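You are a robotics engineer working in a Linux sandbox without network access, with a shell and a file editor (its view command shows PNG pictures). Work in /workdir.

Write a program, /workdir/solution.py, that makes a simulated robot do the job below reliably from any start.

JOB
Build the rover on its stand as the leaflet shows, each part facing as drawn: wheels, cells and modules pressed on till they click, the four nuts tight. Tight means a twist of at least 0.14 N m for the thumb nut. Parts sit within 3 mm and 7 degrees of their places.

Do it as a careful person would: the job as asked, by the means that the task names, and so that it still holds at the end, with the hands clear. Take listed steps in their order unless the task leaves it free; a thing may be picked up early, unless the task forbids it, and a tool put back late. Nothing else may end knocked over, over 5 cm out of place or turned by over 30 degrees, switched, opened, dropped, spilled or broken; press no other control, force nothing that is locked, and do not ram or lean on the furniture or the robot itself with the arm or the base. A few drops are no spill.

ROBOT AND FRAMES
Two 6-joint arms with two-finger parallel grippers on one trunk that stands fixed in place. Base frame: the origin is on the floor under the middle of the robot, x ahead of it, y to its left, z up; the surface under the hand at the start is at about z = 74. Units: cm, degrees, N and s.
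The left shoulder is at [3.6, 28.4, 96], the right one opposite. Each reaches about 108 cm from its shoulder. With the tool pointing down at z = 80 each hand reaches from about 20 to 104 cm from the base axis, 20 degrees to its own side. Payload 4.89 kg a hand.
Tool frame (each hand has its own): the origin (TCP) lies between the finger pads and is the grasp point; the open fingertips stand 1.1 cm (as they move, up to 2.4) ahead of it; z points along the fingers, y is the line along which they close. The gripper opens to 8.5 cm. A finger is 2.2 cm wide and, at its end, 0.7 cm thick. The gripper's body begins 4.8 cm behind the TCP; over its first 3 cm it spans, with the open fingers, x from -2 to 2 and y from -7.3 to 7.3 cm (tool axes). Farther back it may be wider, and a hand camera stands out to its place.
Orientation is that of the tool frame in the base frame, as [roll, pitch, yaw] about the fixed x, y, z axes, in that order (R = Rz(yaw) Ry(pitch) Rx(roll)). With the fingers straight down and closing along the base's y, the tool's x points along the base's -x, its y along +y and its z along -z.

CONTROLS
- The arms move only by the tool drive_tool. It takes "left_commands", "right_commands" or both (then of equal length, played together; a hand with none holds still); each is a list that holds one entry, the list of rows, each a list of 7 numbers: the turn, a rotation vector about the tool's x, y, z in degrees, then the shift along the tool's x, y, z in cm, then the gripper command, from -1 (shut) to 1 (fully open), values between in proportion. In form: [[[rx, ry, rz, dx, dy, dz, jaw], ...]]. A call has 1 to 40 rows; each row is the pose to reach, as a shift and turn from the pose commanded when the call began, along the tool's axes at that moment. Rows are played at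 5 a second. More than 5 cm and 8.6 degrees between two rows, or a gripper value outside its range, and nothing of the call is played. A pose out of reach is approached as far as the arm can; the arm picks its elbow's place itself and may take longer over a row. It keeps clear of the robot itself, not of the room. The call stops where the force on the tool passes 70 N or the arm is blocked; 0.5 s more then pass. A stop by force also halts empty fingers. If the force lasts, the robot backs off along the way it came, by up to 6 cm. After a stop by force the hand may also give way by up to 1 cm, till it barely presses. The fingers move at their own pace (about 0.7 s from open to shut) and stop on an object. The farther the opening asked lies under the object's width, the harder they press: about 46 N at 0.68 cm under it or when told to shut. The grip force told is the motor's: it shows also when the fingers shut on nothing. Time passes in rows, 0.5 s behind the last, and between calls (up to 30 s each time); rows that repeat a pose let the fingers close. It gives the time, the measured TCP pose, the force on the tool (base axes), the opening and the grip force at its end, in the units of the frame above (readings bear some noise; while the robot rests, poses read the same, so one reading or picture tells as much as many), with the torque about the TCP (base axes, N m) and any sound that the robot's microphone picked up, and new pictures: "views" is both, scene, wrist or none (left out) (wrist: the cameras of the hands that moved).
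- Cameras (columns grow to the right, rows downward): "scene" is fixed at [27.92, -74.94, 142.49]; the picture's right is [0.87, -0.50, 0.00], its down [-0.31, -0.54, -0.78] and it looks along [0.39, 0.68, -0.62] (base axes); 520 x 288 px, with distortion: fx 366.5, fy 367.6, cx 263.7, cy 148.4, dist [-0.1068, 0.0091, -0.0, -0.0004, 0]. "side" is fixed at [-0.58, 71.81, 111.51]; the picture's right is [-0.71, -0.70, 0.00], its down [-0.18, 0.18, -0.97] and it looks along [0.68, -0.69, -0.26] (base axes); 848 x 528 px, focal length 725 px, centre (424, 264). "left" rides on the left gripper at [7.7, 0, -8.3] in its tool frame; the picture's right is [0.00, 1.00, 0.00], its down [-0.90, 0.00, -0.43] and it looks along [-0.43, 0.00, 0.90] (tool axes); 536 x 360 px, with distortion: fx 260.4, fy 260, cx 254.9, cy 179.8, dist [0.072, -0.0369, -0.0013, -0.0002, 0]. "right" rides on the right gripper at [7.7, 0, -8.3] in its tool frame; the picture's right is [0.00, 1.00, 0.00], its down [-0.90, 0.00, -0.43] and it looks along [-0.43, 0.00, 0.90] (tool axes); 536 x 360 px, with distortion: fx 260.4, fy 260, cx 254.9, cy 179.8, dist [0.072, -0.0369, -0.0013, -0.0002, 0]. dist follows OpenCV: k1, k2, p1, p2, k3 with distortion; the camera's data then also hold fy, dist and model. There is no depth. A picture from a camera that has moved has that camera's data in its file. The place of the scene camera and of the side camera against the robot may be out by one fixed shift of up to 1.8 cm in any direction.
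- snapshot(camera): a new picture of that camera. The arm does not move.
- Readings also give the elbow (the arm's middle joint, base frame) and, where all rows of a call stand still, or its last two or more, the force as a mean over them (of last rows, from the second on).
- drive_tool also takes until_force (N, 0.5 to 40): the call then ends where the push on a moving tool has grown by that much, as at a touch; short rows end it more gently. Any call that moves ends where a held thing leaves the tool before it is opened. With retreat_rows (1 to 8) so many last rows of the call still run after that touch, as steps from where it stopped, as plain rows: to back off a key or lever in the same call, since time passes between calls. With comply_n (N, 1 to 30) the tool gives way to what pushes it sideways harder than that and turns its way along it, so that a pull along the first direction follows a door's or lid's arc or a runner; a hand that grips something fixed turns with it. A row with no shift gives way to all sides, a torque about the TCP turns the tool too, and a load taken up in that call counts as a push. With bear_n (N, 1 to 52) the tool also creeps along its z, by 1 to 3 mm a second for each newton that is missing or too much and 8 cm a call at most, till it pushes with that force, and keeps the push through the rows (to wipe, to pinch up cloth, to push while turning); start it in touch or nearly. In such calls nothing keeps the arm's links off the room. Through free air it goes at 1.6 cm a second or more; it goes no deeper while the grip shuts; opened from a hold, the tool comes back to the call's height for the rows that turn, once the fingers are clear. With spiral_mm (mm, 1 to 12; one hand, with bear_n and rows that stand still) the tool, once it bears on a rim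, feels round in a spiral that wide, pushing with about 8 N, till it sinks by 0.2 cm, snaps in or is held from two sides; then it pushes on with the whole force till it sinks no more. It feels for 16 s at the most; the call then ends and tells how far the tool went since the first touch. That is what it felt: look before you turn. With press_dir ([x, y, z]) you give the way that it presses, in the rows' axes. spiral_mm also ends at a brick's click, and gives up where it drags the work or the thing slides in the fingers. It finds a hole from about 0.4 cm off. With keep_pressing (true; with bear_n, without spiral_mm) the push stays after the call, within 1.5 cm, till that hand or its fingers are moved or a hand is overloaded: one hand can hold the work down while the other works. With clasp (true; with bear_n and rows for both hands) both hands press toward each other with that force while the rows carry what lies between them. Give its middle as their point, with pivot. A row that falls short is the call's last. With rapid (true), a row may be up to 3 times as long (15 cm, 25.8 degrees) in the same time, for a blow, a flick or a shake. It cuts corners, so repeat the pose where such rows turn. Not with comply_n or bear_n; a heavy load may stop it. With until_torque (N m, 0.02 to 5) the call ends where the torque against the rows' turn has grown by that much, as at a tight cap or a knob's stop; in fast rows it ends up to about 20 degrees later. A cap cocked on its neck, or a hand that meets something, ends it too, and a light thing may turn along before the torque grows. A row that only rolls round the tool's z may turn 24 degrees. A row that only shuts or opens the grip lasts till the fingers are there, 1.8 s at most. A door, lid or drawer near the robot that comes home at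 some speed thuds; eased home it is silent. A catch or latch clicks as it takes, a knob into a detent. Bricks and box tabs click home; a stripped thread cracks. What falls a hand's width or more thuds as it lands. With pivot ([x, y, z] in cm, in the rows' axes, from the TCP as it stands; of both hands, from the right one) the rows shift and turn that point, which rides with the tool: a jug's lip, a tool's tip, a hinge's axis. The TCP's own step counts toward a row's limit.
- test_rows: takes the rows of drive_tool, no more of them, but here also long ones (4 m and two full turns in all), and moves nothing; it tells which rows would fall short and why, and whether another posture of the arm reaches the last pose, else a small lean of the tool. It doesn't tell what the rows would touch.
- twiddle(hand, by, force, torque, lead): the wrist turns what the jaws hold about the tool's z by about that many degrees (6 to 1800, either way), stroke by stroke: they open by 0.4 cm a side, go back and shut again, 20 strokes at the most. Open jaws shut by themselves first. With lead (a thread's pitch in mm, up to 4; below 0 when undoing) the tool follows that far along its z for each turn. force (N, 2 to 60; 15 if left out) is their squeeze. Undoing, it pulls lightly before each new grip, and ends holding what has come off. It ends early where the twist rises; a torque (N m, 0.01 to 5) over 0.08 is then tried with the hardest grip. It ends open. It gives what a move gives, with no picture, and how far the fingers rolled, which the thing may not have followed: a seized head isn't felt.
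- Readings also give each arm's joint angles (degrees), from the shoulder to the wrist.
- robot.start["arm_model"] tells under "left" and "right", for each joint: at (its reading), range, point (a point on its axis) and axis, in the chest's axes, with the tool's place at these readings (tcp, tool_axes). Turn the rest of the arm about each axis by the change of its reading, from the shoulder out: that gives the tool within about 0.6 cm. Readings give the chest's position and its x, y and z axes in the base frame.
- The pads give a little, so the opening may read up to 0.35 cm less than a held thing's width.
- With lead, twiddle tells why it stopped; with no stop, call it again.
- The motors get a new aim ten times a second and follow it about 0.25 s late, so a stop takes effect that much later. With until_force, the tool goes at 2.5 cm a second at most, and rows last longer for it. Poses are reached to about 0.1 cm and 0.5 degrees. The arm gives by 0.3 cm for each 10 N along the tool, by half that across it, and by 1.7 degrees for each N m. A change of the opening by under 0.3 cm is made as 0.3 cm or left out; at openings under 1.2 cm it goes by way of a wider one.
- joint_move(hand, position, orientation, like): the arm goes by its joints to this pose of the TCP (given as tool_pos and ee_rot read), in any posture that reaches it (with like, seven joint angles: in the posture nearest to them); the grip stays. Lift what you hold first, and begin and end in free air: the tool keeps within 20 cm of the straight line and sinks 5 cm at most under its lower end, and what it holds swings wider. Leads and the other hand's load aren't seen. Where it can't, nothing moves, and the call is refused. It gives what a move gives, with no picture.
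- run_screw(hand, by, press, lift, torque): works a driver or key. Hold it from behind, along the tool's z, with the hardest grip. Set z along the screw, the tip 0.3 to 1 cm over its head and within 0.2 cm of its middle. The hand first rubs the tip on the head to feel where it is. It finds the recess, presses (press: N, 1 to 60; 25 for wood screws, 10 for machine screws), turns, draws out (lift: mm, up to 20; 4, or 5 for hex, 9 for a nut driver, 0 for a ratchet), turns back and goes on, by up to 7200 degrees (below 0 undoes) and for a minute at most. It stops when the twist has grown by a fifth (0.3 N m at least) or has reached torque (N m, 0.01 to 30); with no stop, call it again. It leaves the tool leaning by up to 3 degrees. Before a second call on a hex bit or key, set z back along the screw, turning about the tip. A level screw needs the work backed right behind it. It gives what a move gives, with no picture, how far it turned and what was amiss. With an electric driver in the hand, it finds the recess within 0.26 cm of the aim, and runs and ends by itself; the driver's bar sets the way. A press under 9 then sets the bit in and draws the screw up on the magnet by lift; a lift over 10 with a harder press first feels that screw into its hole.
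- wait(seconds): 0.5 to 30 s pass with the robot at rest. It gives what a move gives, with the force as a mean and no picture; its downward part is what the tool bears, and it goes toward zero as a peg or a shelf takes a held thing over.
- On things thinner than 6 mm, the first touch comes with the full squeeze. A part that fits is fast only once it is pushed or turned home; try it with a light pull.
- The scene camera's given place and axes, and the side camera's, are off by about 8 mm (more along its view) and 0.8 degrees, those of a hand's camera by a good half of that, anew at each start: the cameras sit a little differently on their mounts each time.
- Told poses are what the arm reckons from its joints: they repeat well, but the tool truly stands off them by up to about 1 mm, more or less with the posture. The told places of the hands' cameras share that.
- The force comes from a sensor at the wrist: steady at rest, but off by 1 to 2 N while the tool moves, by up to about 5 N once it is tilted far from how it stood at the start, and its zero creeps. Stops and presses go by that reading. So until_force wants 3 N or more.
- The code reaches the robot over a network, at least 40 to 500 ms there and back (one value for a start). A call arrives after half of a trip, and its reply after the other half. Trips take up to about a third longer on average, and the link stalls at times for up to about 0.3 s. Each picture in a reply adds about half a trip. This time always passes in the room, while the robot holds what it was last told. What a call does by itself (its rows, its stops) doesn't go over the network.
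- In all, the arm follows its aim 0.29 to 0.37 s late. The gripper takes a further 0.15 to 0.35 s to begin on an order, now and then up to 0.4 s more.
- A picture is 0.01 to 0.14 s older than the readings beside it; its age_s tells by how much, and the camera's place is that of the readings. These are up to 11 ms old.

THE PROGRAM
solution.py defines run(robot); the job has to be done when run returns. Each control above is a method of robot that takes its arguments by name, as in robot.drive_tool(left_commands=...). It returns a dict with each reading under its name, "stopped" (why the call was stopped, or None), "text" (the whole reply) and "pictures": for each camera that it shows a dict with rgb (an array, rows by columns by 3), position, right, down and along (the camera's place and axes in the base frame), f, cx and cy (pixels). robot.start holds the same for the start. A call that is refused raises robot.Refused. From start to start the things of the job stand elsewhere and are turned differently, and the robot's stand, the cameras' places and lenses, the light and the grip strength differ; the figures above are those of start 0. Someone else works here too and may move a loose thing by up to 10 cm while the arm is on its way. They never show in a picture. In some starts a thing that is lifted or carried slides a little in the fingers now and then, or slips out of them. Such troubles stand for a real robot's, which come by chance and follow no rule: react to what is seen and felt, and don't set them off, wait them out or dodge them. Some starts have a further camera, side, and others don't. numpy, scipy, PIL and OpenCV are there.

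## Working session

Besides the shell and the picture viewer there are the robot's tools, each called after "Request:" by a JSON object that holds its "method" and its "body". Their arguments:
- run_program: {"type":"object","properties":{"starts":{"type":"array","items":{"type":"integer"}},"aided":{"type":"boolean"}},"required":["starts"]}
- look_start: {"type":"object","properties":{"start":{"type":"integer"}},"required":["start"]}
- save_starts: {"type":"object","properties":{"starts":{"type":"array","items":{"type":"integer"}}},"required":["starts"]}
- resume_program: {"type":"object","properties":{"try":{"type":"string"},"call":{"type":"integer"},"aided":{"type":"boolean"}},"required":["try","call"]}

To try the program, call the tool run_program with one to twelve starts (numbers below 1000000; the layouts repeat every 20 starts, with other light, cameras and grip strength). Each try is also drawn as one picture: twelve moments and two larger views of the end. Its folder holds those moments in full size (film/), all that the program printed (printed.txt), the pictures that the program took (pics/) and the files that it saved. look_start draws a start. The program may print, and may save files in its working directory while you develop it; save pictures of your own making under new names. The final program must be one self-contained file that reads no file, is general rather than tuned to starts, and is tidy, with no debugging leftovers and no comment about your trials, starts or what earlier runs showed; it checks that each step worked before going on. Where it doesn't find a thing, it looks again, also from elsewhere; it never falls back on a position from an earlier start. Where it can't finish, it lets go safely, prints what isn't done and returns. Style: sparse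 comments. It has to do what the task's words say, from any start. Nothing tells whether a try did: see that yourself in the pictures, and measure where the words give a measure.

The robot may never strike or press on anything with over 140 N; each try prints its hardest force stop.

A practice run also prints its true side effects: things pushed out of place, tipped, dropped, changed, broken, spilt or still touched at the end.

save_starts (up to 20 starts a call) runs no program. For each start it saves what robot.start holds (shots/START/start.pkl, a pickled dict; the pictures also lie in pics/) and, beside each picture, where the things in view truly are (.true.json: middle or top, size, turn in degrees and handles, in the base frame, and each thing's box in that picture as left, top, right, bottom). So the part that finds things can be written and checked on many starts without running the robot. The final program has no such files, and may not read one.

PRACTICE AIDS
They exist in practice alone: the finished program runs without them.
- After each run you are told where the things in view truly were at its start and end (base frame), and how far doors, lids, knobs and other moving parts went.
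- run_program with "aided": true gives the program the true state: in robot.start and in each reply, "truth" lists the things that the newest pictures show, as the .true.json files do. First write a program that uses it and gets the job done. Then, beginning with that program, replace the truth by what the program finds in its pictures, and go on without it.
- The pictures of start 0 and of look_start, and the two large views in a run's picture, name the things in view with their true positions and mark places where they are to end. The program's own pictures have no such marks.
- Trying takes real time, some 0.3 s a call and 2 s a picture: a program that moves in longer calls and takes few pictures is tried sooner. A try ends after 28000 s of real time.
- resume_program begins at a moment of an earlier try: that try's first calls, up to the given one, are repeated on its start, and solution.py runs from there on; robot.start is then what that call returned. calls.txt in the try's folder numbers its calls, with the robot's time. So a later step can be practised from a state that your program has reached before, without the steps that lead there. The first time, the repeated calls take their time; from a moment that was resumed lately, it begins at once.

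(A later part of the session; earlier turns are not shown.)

Request:
{"method": "run_program", "body": {"starts": [60,61,62,63,64,65,66,67,68,69,70,71]}}

```text
start 60: the program ran to its end; ended at 2246 s after 716 calls; force stops 0; side effects: none; picture: runs/026_start60/film.png
truly, at the start (base frame, cm): rover motor middle [58.1, 20.7, 75.2], turned 15.0 degrees; rover motor middle [52.8, -8.2, 75.2], turned 167.0 degrees; deck spacer middle [60.0, 37.2, 75.8], turned -160.0 degrees; deck spacer middle [51.5, 17.1, 75.8], turned -116.0 degrees; deck spacer middle [67.5, 19.6, 75.8], turned 91.0 degrees; deck spacer middle [78.8, 17.1, 75.8], turned 75.0 degrees; rover deck middle [85.9, -32.7, 75.4], turned 103.0 degrees; rover wheel middle [56.2, 31.4, 77.2], turned 0.0 degrees; rover wheel middle [56.2, -15.4, 77.2], turned 180.0 degrees; rover cell middle [69.9, 39.4, 74.9], turned -122.0 degrees; rover cell middle [87.5, 38.0, 74.9], turned 92.0 degrees; thumb nut middle [49.3, -19.0, 74.6], turned 22.0 degrees; thumb nut middle [64.1, -22.8, 74.6], turned -64.0 degrees; thumb nut middle [55.7, 1.8, 74.6], turned -54.0 degrees; thumb nut middle [53.4, -29.0, 74.6], turned -16.0 degrees; control board middle [54.2, 8.2, 75.2], turned -25.0 degrees
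truly, at the end (base frame, cm): rover motor middle [73.7, 13.4, 77.8], turned 90.0 degrees; rover motor middle [73.6, 2.6, 77.8], turned 90.0 degrees; deck spacer middle [78.4, 3.3, 78.4], turned -177.0 degrees; deck spacer middle [61.9, 4.0, 78.4], turned -128.0 degrees; deck spacer middle [61.9, 12.0, 78.4], turned 105.0 degrees; deck spacer middle [78.5, 12.5, 78.4], turned 30.0 degrees; rover deck middle [70.0, 7.9, 81.6], turned -90.0 degrees; rover wheel middle [71.6, 15.3, 77.7], turned 34.0 degrees; rover wheel middle [71.5, 0.6, 77.7], turned 162.0 degrees; rover cell middle [67.7, 8.0, 77.7], turned -90.0 degrees; rover cell middle [64.5, 8.0, 77.8], turned -91.0 degrees; thumb nut middle [78.5, 12.5, 81.2], turned 33.0 degrees; thumb nut middle [61.9, 12.0, 81.2], turned -38.0 degrees; thumb nut middle [61.8, 4.0, 81.2], turned -54.0 degrees; thumb nut middle [78.4, 3.3, 81.2], turned -7.0 degrees; control board middle [74.8, 7.9, 81.9], turned -91.0 degrees
nut: the nut is not where it was
driver: the right hand stopped in row 8 (right hand): the held thing left the tool
driver: the right hand stopped in row 7 (right hand): the held thing left the tool
driver: the right hand stopped in row 7 (right hand): the held thing left the tool
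The rover is built.

start 61: the program ran to its end; ended at 2228 s after 742 calls; force stops 0; side effects: none; picture: runs/026_start61/film.png
truly, at the start (base frame, cm): rover motor middle [47.4, 18.9, 75.2], turned -14.0 degrees; rover motor middle [45.8, -9.1, 75.2], turned 155.0 degrees; deck spacer middle [44.6, 9.5, 75.8], turned 155.0 degrees; deck spacer middle [40.5, 9.1, 75.8], turned -122.0 degrees; deck spacer middle [76.4, 31.0, 75.8], turned 95.0 degrees; deck spacer middle [48.9, 13.0, 75.8], turned -114.0 degrees; rover deck middle [71.5, -33.5, 75.4], turned -80.0 degrees; rover wheel middle [46.2, 26.4, 77.2], turned 0.0 degrees; rover wheel middle [46.2, -20.4, 77.2], turned 180.0 degrees; rover cell middle [58.1, 42.1, 74.9], turned 139.0 degrees; rover cell middle [67.4, 14.7, 74.9], turned -22.0 degrees; thumb nut middle [53.8, -34.0, 74.6], turned 171.0 degrees; thumb nut middle [44.8, -0.5, 74.6], turned -3.0 degrees; thumb nut middle [53.2, -6.7, 74.6], turned -87.0 degrees; thumb nut middle [62.6, -47.4, 74.6], turned -97.0 degrees; control board middle [76.6, 17.6, 75.2], turned 7.0 degrees
truly, at the end (base frame, cm): rover motor middle [63.5, 8.4, 77.8], turned 90.0 degrees; rover motor middle [63.6, -2.4, 77.8], turned 90.0 degrees; deck spacer middle [51.8, 6.9, 78.4], turned 156.0 degrees; deck spacer middle [51.8, -1.0, 78.4], turned -134.0 degrees; deck spacer middle [68.4, -1.5, 78.4], turned 119.0 degrees; deck spacer middle [68.3, 7.7, 78.4], turned -100.0 degrees; rover deck middle [60.0, 3.0, 81.6], turned -90.0 degrees; rover wheel middle [61.4, 10.3, 77.7], turned 17.0 degrees; rover wheel middle [61.5, -4.3, 77.7], turned 153.0 degrees; rover cell middle [57.6, 3.0, 77.7], turned -90.0 degrees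; rover cell middle [54.4, 3.0, 77.8], turned -90.0 degrees; thumb nut middle [51.7, 7.0, 81.2], turned -164.0 degrees; thumb nut middle [51.8, -1.0, 81.2], turned -24.0 degrees; thumb nut middle [68.3, 7.6, 81.2], turned -133.0 degrees; thumb nut middle [68.4, -1.6, 81.2], turned -77.0 degrees; control board middle [64.8, 3.0, 81.9], turned -90.0 degrees
wheel: it does not go in
The rover is built.

start 62: the program ran to its end; ended at 2173 s after 654 calls; force stops 0; side effects: none; picture: runs/026_start62/film.png
truly, at the start (base frame, cm): rover motor middle [44.1, 10.3, 75.2], turned -29.0 degrees; rover motor middle [39.5, -17.6, 75.2], turned 161.0 degrees; deck spacer middle [67.9, 14.2, 75.8], turned -118.0 degrees; deck spacer middle [64.3, 20.3, 75.8], turned -50.0 degrees; deck spacer middle [42.1, 2.7, 75.8], turned -95.0 degrees; deck spacer middle [57.5, 8.2, 75.8], turned -28.0 degrees; rover deck middle [50.4, -46.6, 75.4], turned -110.0 degrees; rover wheel middle [41.2, 21.4, 77.2], turned 0.0 degrees; rover wheel middle [41.2, -25.4, 77.2], turned 180.0 degrees; rover cell middle [82.7, 27.1, 74.9], turned 72.0 degrees; rover cell middle [70.3, 28.7, 74.9], turned 89.0 degrees; thumb nut middle [47.2, -14.1, 74.6], turned 124.0 degrees; thumb nut middle [35.9, -50.1, 74.6], turned -82.0 degrees; thumb nut middle [71.0, -20.1, 74.6], turned 141.0 degrees; thumb nut middle [34.5, -41.7, 74.6], turned 151.0 degrees; control board middle [38.9, -8.5, 75.2], turned 15.0 degrees
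truly, at the end (base frame, cm): rover motor middle [58.5, 3.4, 77.8], turned 91.0 degrees; rover motor middle [58.7, -7.4, 77.8], turned 91.0 degrees; deck spacer middle [63.3, 2.7, 78.4], turned -102.0 degrees; deck spacer middle [63.5, -6.5, 78.4], turned -94.0 degrees; deck spacer middle [46.8, 1.8, 78.4], turned -95.0 degrees; deck spacer middle [46.9, -6.2, 78.4], turned -57.0 degrees; rover deck middle [55.1, -2.1, 81.6], turned -89.0 degrees; rover wheel middle [56.4, 5.3, 77.7], turned 20.0 degrees; rover wheel middle [56.7, -9.4, 77.7], turned 153.0 degrees; rover cell middle [49.4, -2.2, 77.7], turned -89.0 degrees; rover cell middle [52.6, -2.1, 77.8], turned -89.0 degrees; thumb nut middle [46.8, 1.8, 81.2], turned 123.0 degrees; thumb nut middle [46.9, -6.2, 81.2], turned -26.0 degrees; thumb nut middle [63.5, -6.5, 81.2], turned 139.0 degrees; thumb nut middle [63.4, 2.7, 81.2], turned -163.0 degrees; control board middle [59.9, -2.0, 81.9], turned -89.0 degrees
The rover is built.

start 63: the program ran to its end; ended at 2229 s after 624 calls; force stops 0; side effects: none; picture: runs/026_start63/film.png
truly, at the start (base frame, cm): rover motor middle [42.7, 27.3, 75.2], turned 5.0 degrees; rover motor middle [37.8, -2.4, 75.2], turned 165.0 degrees; deck spacer middle [58.9, 24.7, 75.8], turned 147.0 degrees; deck spacer middle [63.0, 22.2, 75.8], turned 148.0 degrees; deck spacer middle [52.3, 21.6, 75.8], turned -3.0 degrees; deck spacer middle [69.9, 17.0, 75.8], turned -122.0 degrees; rover deck middle [67.4, -31.5, 75.4], turned 169.0 degrees; rover wheel middle [41.2, 36.4, 77.2], turned 0.0 degrees; rover wheel middle [41.2, -10.4, 77.2], turned 180.0 degrees; rover cell middle [49.6, 45.7, 74.9], turned 89.0 degrees; rover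 cell middle [61.0, 40.5, 74.9], turned -86.0 degrees; thumb nut middle [69.3, 9.2, 74.6], turned 84.0 degrees; thumb nut middle [44.6, -17.5, 74.6], turned 54.0 degrees; thumb nut middle [39.1, -33.9, 74.6], turned -50.0 degrees; thumb nut middle [42.0, -28.0, 74.6], turned 122.0 degrees; control board middle [62.2, -4.3, 75.7], turned -90.0 degrees
truly, at the end (base frame, cm): rover motor middle [58.6, 18.4, 77.8], turned 90.0 degrees; rover motor middle [58.6, 7.6, 77.8], turned 90.0 degrees; deck spacer middle [46.8, 8.9, 78.4], turned 136.0 degrees; deck spacer middle [63.4, 17.6, 78.4], turned 179.0 degrees; deck spacer middle [63.4, 8.4, 78.4], turned 11.0 degrees; deck spacer middle [46.8, 16.9, 78.4], turned -120.0 degrees; rover deck middle [54.9, 13.0, 81.6], turned -90.0 degrees; rover wheel middle [56.5, 5.6, 77.7], turned -147.0 degrees; rover wheel middle [56.5, 20.3, 77.7], turned -168.0 degrees; rover cell middle [49.4, 12.9, 77.8], turned -90.0 degrees; rover cell middle [52.6, 13.0, 77.8], turned -89.0 degrees; thumb nut middle [63.4, 8.4, 81.2], turned 72.0 degrees; thumb nut middle [46.8, 8.9, 81.2], turned 52.0 degrees; thumb nut middle [63.4, 17.6, 81.2], turned -26.0 degrees; thumb nut middle [46.8, 16.9, 81.2], turned 155.0 degrees; control board middle [59.7, 13.0, 81.9], turned -90.0 degrees
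The rover is built.

start 64: the program ran to its end; ended at 2097 s after 694 calls; force stops 0; side effects: none; picture: runs/026_start64/film.png
truly, at the start (base frame, cm): rover motor middle [38.9, 16.7, 75.2], turned 7.0 degrees; rover motor middle [40.9, 2.1, 75.2], turned 154.0 degrees; deck spacer middle [53.4, 22.6, 75.8], turned -112.0 degrees; deck spacer middle [53.4, 4.2, 75.8], turned -85.0 degrees; deck spacer middle [34.2, 26.0, 75.8], turned 175.0 degrees; deck spacer middle [57.5, 22.2, 75.8], turned 119.0 degrees; rover deck middle [69.6, -22.6, 75.4], turned 149.0 degrees; rover wheel middle [41.2, 36.4, 77.2], turned 0.0 degrees; rover wheel middle [41.2, -10.4, 77.2], turned 180.0 degrees; rover cell middle [71.5, 17.8, 74.9], turned 49.0 degrees; rover cell middle [69.5, 42.3, 74.9], turned -67.0 degrees; thumb nut middle [36.9, -34.5, 74.6], turned -113.0 degrees; thumb nut middle [53.4, -20.1, 74.6], turned -11.0 degrees; thumb nut middle [37.1, 10.2, 74.6], turned -42.0 degrees; thumb nut middle [47.1, -14.0, 74.6], turned 93.0 degrees; control board middle [49.9, -29.6, 75.2], turned 18.0 degrees
truly, at the end (base frame, cm): rover motor middle [58.6, 18.4, 77.8], turned 90.0 degrees; rover motor middle [58.6, 7.6, 77.8], turned 90.0 degrees; deck spacer middle [63.3, 17.7, 78.4], turned -97.0 degrees; deck spacer middle [46.7, 9.0, 78.4], turned -83.0 degrees; deck spacer middle [63.4, 8.4, 78.4], turned 114.0 degrees; deck spacer middle [46.8, 17.0, 78.4], turned 50.0 degrees; rover deck middle [55.0, 13.0, 81.6], turned -90.0 degrees; rover wheel middle [56.5, 5.7, 77.7], turned -153.0 degrees; rover wheel middle [56.5, 20.4, 77.7], turned -32.0 degrees; rover cell middle [52.6, 13.0, 77.8], turned -90.0 degrees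; rover cell middle [49.4, 13.0, 77.8], turned -90.0 degrees; thumb nut middle [63.4, 17.6, 81.2], turned -90.0 degrees; thumb nut middle [46.8, 17.0, 81.2], turned 1.0 degrees; thumb nut middle [46.7, 9.0, 81.2], turned -45.0 degrees; thumb nut middle [63.3, 8.4, 81.2], turned 104.0 degrees; control board middle [59.8, 13.0, 81.9], turned -90.0 degrees
The rover is built.

start 65: the program ran to its end; ended at 2215 s after 668 calls; force stops 0; side effects: none; picture: runs/026_start65/film.png
truly, at the start (base frame, cm): rover motor middle [41.7, 21.2, 75.2], turned -23.0 degrees; rover motor middle [38.2, -1.5, 75.2], turned 151.0 degrees; deck spacer middle [35.5, 20.6, 75.8], turned 110.0 degrees; deck spacer middle [64.7, 27.5, 75.8], turned 42.0 degrees; deck spacer middle [62.5, 37.6, 75.8], turned -170.0 degrees; deck spacer middle [75.7, 31.7, 75.8], turned -41.0 degrees; rover deck middle [63.8, -33.7, 75.4], turned 79.0 degrees; rover wheel middle [41.2, 31.4, 77.2], turned 0.0 degrees; rover wheel middle [41.2, -15.4, 77.2], turned 180.0 degrees; rover cell middle [68.2, 9.7, 74.9], turned 104.0 degrees; rover cell middle [50.7, 40.4, 74.9], turned -148.0 degrees; thumb nut middle [45.0, -5.5, 74.6], turned 3.0 degrees; thumb nut middle [38.9, -7.6, 74.6], turned -43.0 degrees; thumb nut middle [48.7, -24.4, 74.6], turned -144.0 degrees; thumb nut middle [43.9, -35.2, 74.6], turned 31.0 degrees; control board middle [68.5, -7.3, 75.2], turned 12.0 degrees
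truly, at the end (base frame, cm): rover motor middle [58.6, 13.4, 77.8], turned 90.0 degrees; rover motor middle [58.6, 2.6, 77.8], turned 90.0 degrees; deck spacer middle [46.8, 11.9, 78.4], turned 109.0 degrees; deck spacer middle [46.9, 3.9, 78.4], turned 57.0 degrees; deck spacer middle [63.4, 12.7, 78.4], turned 174.0 degrees; deck spacer middle [63.5, 3.4, 78.4], turned 33.0 degrees; rover deck middle [55.0, 8.0, 81.6], turned -90.0 degrees; rover wheel middle [56.5, 15.3, 77.7], turned 16.0 degrees; rover wheel middle [56.5, 0.7, 77.7], turned 150.0 degrees; rover cell middle [49.4, 8.0, 77.7], turned -90.0 degrees; rover cell middle [52.6, 8.0, 77.7], turned -90.0 degrees; thumb nut middle [46.9, 4.0, 81.2], turned -11.0 degrees; thumb nut middle [46.8, 12.0, 81.2], turned -46.0 degrees; thumb nut middle [63.5, 3.4, 81.2], turned -132.0 degrees; thumb nut middle [63.4, 12.6, 81.2], turned 55.0 degrees; control board middle [59.9, 8.0, 81.9], turned -90.0 degrees
deck: the right hand stopped in row 5 (right hand): the held thing left the tool
The rover is built.

start 66: the program ran to its end; ended at 1919 s after 604 calls; force stops 0; side effects: none; picture: runs/026_start66/film.png
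truly, at the start (base frame, cm): rover motor middle [50.0, 11.3, 75.2], turned -13.0 degrees; rover motor middle [51.9, -10.2, 75.2], turned -171.0 degrees; deck spacer middle [79.1, 22.4, 75.8], turned -74.0 degrees; deck spacer middle [68.5, 12.4, 75.8], turned -173.0 degrees; deck spacer middle [74.1, 24.4, 75.8], turned 171.0 degrees; deck spacer middle [78.8, 13.9, 75.8], turned 45.0 degrees; rover deck middle [89.2, -36.6, 75.4], turned 95.0 degrees; rover wheel middle [51.2, 26.4, 77.2], turned 0.0 degrees; rover wheel middle [51.2, -20.4, 77.2], turned 180.0 degrees; rover cell middle [60.6, 35.8, 74.9], turned -36.0 degrees; rover cell middle [79.3, 38.6, 74.9], turned -147.0 degrees; thumb nut middle [46.1, -32.1, 74.6], turned -83.0 degrees; thumb nut middle [51.1, -1.8, 74.6], turned 90.0 degrees; thumb nut middle [54.6, -41.1, 74.6], turned -9.0 degrees; thumb nut middle [79.6, -11.6, 74.6], turned 102.0 degrees; control board middle [70.1, -31.3, 75.2], turned 123.0 degrees
truly, at the end (base frame, cm): rover motor middle [68.7, 8.4, 77.8], turned 90.0 degrees; rover motor middle [68.7, -2.4, 77.8], turned 90.0 degrees; deck spacer middle [73.5, 7.5, 78.4], turned -73.0 degrees; deck spacer middle [56.9, 7.0, 78.4], turned 157.0 degrees; deck spacer middle [73.5, -1.6, 78.4], turned 170.0 degrees; deck spacer middle [56.9, -1.0, 78.4], turned 76.0 degrees; rover deck middle [65.1, 3.0, 81.6], turned -90.0 degrees; rover wheel middle [66.6, -4.4, 77.7], turned -155.0 degrees; rover wheel middle [66.6, 10.3, 77.7], turned -27.0 degrees; rover cell middle [59.5, 3.0, 77.8], turned -90.0 degrees; rover cell middle [62.7, 3.0, 77.7], turned -90.0 degrees; thumb nut middle [56.9, 7.0, 81.2], turned -89.0 degrees; thumb nut middle [56.8, -1.0, 81.2], turned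 78.0 degrees; thumb nut middle [73.5, 7.6, 81.2], turned 18.0 degrees; thumb nut middle [73.4, -1.6, 81.2], turned 80.0 degrees; control board middle [69.9, 3.0, 81.9], turned -90.0 degrees
The rover is built.

start 67: the program ran to its end; ended at 2369 s after 815 calls; force stops 0; side effects: none; picture: runs/026_start67/film.png
truly, at the start (base frame, cm): rover motor middle [53.4, 24.3, 75.2], turned 26.0 degrees; rover motor middle [57.5, -4.0, 75.2], turned -178.0 degrees; deck spacer middle [64.7, 24.0, 75.8], turned -67.0 degrees; deck spacer middle [55.2, 9.9, 75.8], turned -158.0 degrees; deck spacer middle [65.9, 49.8, 75.8], turned 97.0 degrees; deck spacer middle [70.2, 23.6, 75.8], turned 54.0 degrees; rover deck middle [79.7, -27.3, 75.4], turned 17.0 degrees; rover wheel middle [56.2, 36.4, 77.2], turned 0.0 degrees; rover wheel middle [56.2, -10.4, 77.2], turned 180.0 degrees; rover cell middle [88.9, 41.9, 74.9], turned 13.0 degrees; rover cell middle [85.9, 33.7, 74.9], turned -17.0 degrees; thumb nut middle [56.8, -16.0, 74.6], turned -4.0 degrees; thumb nut middle [62.5, -25.2, 74.6], turned 6.0 degrees; thumb nut middle [58.2, -24.9, 74.6], turned -36.0 degrees; thumb nut middle [49.6, -6.1, 74.6], turned 2.0 degrees; control board middle [83.2, -6.1, 75.2], turned -45.0 degrees
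truly, at the end (base frame, cm): rover motor middle [73.6, 18.4, 77.8], turned 91.0 degrees; rover motor middle [73.7, 7.6, 77.8], turned 91.0 degrees; deck spacer middle [78.4, 17.6, 78.4], turned -67.0 degrees; deck spacer middle [61.9, 8.8, 78.4], turned -158.0 degrees; deck spacer middle [78.5, 8.5, 78.4], turned 80.0 degrees; deck spacer middle [61.8, 16.8, 78.4], turned 69.0 degrees; rover deck middle [70.1, 13.0, 81.6], turned -89.0 degrees; rover wheel middle [71.4, 20.3, 77.7], turned 32.0 degrees; rover wheel middle [71.6, 5.6, 77.7], turned 13.0 degrees; rover cell middle [64.4, 12.9, 77.8], turned -89.0 degrees; rover cell middle [67.6, 12.9, 77.7], turned -89.0 degrees; thumb nut middle [61.9, 8.8, 81.2], turned -4.0 degrees; thumb nut middle [61.8, 16.8, 81.2], turned 38.0 degrees; thumb nut middle [78.5, 8.4, 81.2], turned -20.0 degrees; thumb nut middle [78.3, 17.6, 81.2], turned 2.0 degrees; control board middle [74.9, 13.1, 81.9], turned -90.0 degrees
wheel: it does not go in
wheel: the wheel is not where it was
nut: the nut is not where it was
The rover is built.

start 68: the program ran to its end; ended at 2063 s after 621 calls; force stops 0; side effects: none; picture: runs/026_start68/film.png
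truly, at the start (base frame, cm): rover motor middle [56.5, 17.4, 75.2], turned -6.0 degrees; rover motor middle [54.9, -10.7, 75.2], turned 169.0 degrees; deck spacer middle [56.6, 37.4, 75.8], turned 153.0 degrees; deck spacer middle [86.7, 11.1, 75.8], turned -106.0 degrees; deck spacer middle [70.1, 13.5, 75.8], turned -163.0 degrees; deck spacer middle [75.4, 36.6, 75.8], turned -77.0 degrees; rover deck middle [87.5, -36.5, 75.4], turned -141.0 degrees; rover wheel middle [56.2, 26.4, 77.2], turned 0.0 degrees; rover wheel middle [56.2, -20.4, 77.2], turned 180.0 degrees; rover cell middle [68.6, 30.6, 74.9], turned 19.0 degrees; rover cell middle [56.7, 2.1, 74.9], turned -79.0 degrees; thumb nut middle [63.9, -23.0, 74.6], turned -54.0 degrees; thumb nut middle [60.4, -27.8, 74.6], turned 98.0 degrees; thumb nut middle [63.8, -46.5, 74.6], turned 170.0 degrees; thumb nut middle [88.1, -17.8, 74.6], turned 54.0 degrees; control board middle [54.1, -42.6, 75.2], turned -77.0 degrees
truly, at the end (base frame, cm): rover motor middle [73.6, 8.4, 77.8], turned 90.0 degrees; rover motor middle [73.7, -2.4, 77.8], turned 90.0 degrees; deck spacer middle [78.5, -1.6, 78.4], turned 139.0 degrees; deck spacer middle [61.9, -1.1, 78.4], turned -75.0 degrees; deck spacer middle [61.8, 6.9, 78.4], turned -148.0 degrees; deck spacer middle [78.4, 7.7, 78.4], turned -75.0 degrees; rover deck middle [70.1, 3.0, 81.6], turned -90.0 degrees; rover wheel middle [71.5, 10.3, 77.7], turned 27.0 degrees; rover wheel middle [71.6, -4.4, 77.7], turned 152.0 degrees; rover cell middle [67.7, 2.9, 77.8], turned -90.0 degrees; rover cell middle [64.5, 2.9, 77.8], turned -89.0 degrees; thumb nut middle [78.5, -1.6, 81.2], turned -53.0 degrees; thumb nut middle [61.9, -1.1, 81.2], turned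 114.0 degrees; thumb nut middle [61.8, 6.9, 81.2], turned -159.0 degrees; thumb nut middle [78.4, 7.6, 81.2], turned 65.0 degrees; control board middle [74.9, 3.0, 81.9], turned -90.0 degrees
The rover is built.

start 69: the program ran to its end; ended at 1994 s after 619 calls; force stops 0; side effects: none; picture: runs/026_start69/film.png
truly, at the start (base frame, cm): rover motor middle [50.8, 10.4, 75.2], turned -11.0 degrees; rover motor middle [51.2, -17.6, 75.2], turned -170.0 degrees; deck spacer middle [76.5, -11.7, 75.8], turned 1.0 degrees; deck spacer middle [51.1, 16.2, 75.8], turned 172.0 degrees; deck spacer middle [79.3, -0.4, 75.8], turned 32.0 degrees; deck spacer middle [61.2, 26.0, 75.8], turned 163.0 degrees; rover deck middle [68.3, -44.4, 75.4], turned -5.0 degrees; rover wheel middle [51.2, 21.4, 77.2], turned 0.0 degrees; rover wheel middle [51.2, -25.4, 77.2], turned 180.0 degrees; rover cell middle [81.5, 27.0, 74.9], turned -73.0 degrees; rover cell middle [81.2, 36.1, 74.9], turned 55.0 degrees; thumb nut middle [44.2, -15.1, 74.6], turned 151.0 degrees; thumb nut middle [57.0, -30.3, 74.6], turned 175.0 degrees; thumb nut middle [52.7, -37.3, 74.6], turned 146.0 degrees; thumb nut middle [56.1, -50.3, 74.6], turned -26.0 degrees; control board middle [77.2, -18.5, 75.2], turned -108.0 degrees
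truly, at the end (base frame, cm): rover motor middle [68.7, 3.4, 77.8], turned 90.0 degrees; rover motor middle [68.7, -7.5, 77.8], turned 90.0 degrees; deck spacer middle [56.9, -6.1, 78.4], turned 17.0 degrees; deck spacer middle [56.9, 1.9, 78.4], turned 157.0 degrees; deck spacer middle [73.5, 2.6, 78.4], turned 47.0 degrees; deck spacer middle [73.5, -6.6, 78.4], turned 162.0 degrees; rover deck middle [65.1, -2.0, 81.6], turned -90.0 degrees; rover wheel middle [66.6, 5.3, 77.7], turned 39.0 degrees; rover wheel middle [66.6, -9.4, 77.7], turned 145.0 degrees; rover cell middle [62.6, -2.0, 77.7], turned -90.0 degrees; rover cell middle [59.4, -2.0, 77.8], turned -91.0 degrees; thumb nut middle [56.8, 2.0, 81.2], turned 149.0 degrees; thumb nut middle [73.4, -6.6, 81.2], turned 170.0 degrees; thumb nut middle [56.8, -6.0, 81.2], turned 161.0 degrees; thumb nut middle [73.4, 2.6, 81.2], turned 21.0 degrees; control board middle [69.9, -2.0, 81.9], turned -90.0 degrees
cell: the cell is not where it was
The rover is built.

start 70: the program ran to its end; ended at 2172 s after 674 calls; force stops 0; side effects: none; picture: runs/026_start70/film.png
truly, at the start (base frame, cm): rover motor middle [45.4, 24.0, 75.2], turned 7.0 degrees; rover motor middle [42.9, 4.1, 75.2], turned 177.0 degrees; deck spacer middle [72.7, 15.9, 75.8], turned 47.0 degrees; deck spacer middle [64.5, 37.4, 75.8], turned 95.0 degrees; deck spacer middle [69.7, 43.4, 75.8], turned -32.0 degrees; deck spacer middle [77.8, 11.2, 75.8], turned 115.0 degrees; rover deck middle [60.3, -25.3, 75.4], turned -87.0 degrees; rover wheel middle [46.2, 36.4, 77.2], turned 0.0 degrees; rover wheel middle [46.2, -10.4, 77.2], turned 180.0 degrees; rover cell middle [67.3, 27.2, 74.9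], turned 44.0 degrees; rover cell middle [74.2, 32.7, 74.9], turned -14.0 degrees; thumb nut middle [73.4, -11.2, 74.6], turned 73.0 degrees; thumb nut middle [41.4, -17.9, 74.6], turned -82.0 degrees; thumb nut middle [50.6, -34.6, 74.6], turned 150.0 degrees; thumb nut middle [43.6, -4.0, 74.6], turned 15.0 degrees; control board middle [75.9, 0.2, 75.2], turned 3.0 degrees
truly, at the end (base frame, cm): rover motor middle [63.6, 18.4, 77.8], turned 90.0 degrees; rover motor middle [63.7, 7.6, 77.8], turned 90.0 degrees; deck spacer middle [51.9, 16.9, 78.4], turned 48.0 degrees; deck spacer middle [68.4, 17.6, 78.4], turned 80.0 degrees; deck spacer middle [68.5, 8.4, 78.4], turned -47.0 degrees; deck spacer middle [51.9, 8.9, 78.4], turned 144.0 degrees; rover deck middle [60.1, 13.0, 81.6], turned -90.0 degrees; rover wheel middle [61.5, 20.3, 77.7], turned 27.0 degrees; rover wheel middle [61.6, 5.6, 77.7], turned 158.0 degrees; rover cell middle [57.6, 12.9, 77.7], turned -89.0 degrees; rover cell middle [54.4, 12.9, 77.7], turned -89.0 degrees; thumb nut middle [68.5, 8.4, 81.2], turned 81.0 degrees; thumb nut middle [51.8, 16.9, 81.2], turned -72.0 degrees; thumb nut middle [68.4, 17.6, 81.2], turned 176.0 degrees; thumb nut middle [51.9, 8.9, 81.2], turned 14.0 degrees; control board middle [64.9, 13.1, 81.9], turned -89.0 degrees
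deck: the right hand stopped in row 6 (right hand): the held thing left the tool
sonar: the left hand stopped in row 14 (left hand): the held thing left the tool
The rover is built.

start 71: the program ran to its end; ended at 1965 s after 613 calls; force stops 0; side effects: none; picture: runs/026_start71/film.png
truly, at the start (base frame, cm): rover motor middle [44.7, 29.7, 75.2], turned -5.0 degrees; rover motor middle [43.5, 3.2, 75.2], turned 176.0 degrees; deck spacer middle [68.6, -3.4, 75.8], turned 41.0 degrees; deck spacer middle [50.9, 45.5, 75.8], turned 87.0 degrees; deck spacer middle [72.5, 36.4, 75.8], turned 4.0 degrees; deck spacer middle [69.6, 41.2, 75.8], turned -23.0 degrees; rover deck middle [68.9, -21.8, 75.4], turned 16.0 degrees; rover wheel middle [41.2, 41.4, 77.2], turned 0.0 degrees; rover wheel middle [41.2, -5.4, 77.2], turned 180.0 degrees; rover cell middle [57.9, 56.0, 74.9], turned 129.0 degrees; rover cell middle [63.6, 38.2, 74.9], turned 129.0 degrees; thumb nut middle [38.0, -18.7, 74.6], turned 69.0 degrees; thumb nut middle [40.5, 8.3, 74.6], turned 107.0 degrees; thumb nut middle [51.4, -12.3, 74.6], turned -31.0 degrees; thumb nut middle [56.0, 8.8, 74.6], turned 128.0 degrees; control board middle [47.5, -22.7, 75.2], turned -167.0 degrees
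truly, at the end (base frame, cm): rover motor middle [58.6, 23.4, 77.8], turned 90.0 degrees; rover motor middle [58.6, 12.6, 77.8], turned 90.0 degrees; deck spacer middle [46.8, 14.0, 78.4], turned 55.0 degrees; deck spacer middle [46.8, 21.9, 78.4], turned 52.0 degrees; deck spacer middle [63.4, 22.6, 78.4], turned 3.0 degrees; deck spacer middle [63.4, 13.4, 78.4], turned -37.0 degrees; rover deck middle [55.0, 17.9, 81.6], turned -90.0 degrees; rover wheel middle [56.5, 25.3, 77.7], turned 25.0 degrees; rover wheel middle [56.5, 10.6, 77.7], turned 163.0 degrees; rover cell middle [49.4, 17.9, 77.7], turned -89.0 degrees; rover cell middle [52.6, 18.0, 77.7], turned -90.0 degrees; thumb nut middle [63.4, 22.6, 81.2], turned 88.0 degrees; thumb nut middle [46.8, 13.9, 81.2], turned 105.0 degrees; thumb nut middle [63.4, 13.4, 81.2], turned -19.0 degrees; thumb nut middle [46.8, 21.9, 81.2], turned 97.0 degrees; control board middle [59.8, 17.9, 81.9], turned -90.0 degrees
The rover is built.
```

```bash
cd /workdir; ls; ls runs | tail -30; cat dev/build.sh; wc -l src/*.py
```

```text
dev
pics
runs
shots
solution.py
src
start0
022_start37
022_start38
022_start39
023_start25
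024_start40
024_start45
024_start46
024_start48
024_start49
024_start50
024_start51
024_start52
024_start53
024_start54
024_start55
024_start58
025_start0
025_start10
026_start60
026_start61
026_start62
026_start63
026_start64
026_start65
026_start66
026_start67
026_start68
026_start69
026_start70
026_start71
#!/bin/bash
# usage: build.sh [extra dev files...]
cd /workdir; cat src/[a-z]_*.py "$@" > solution.py; python3 -c "import ast;ast.parse(open('solution.py').read())"
   233 src/a_geometry.py
    24 src/b_colours.py
   203 src/c_models.py
   172 src/d_vision.py
   209 src/e_search.py
   266 src/f_world.py
   180 src/g_arm.py
   356 src/h_plan.py
   212 src/i_moves.py
   402 src/j_build.py
  2257 total
```

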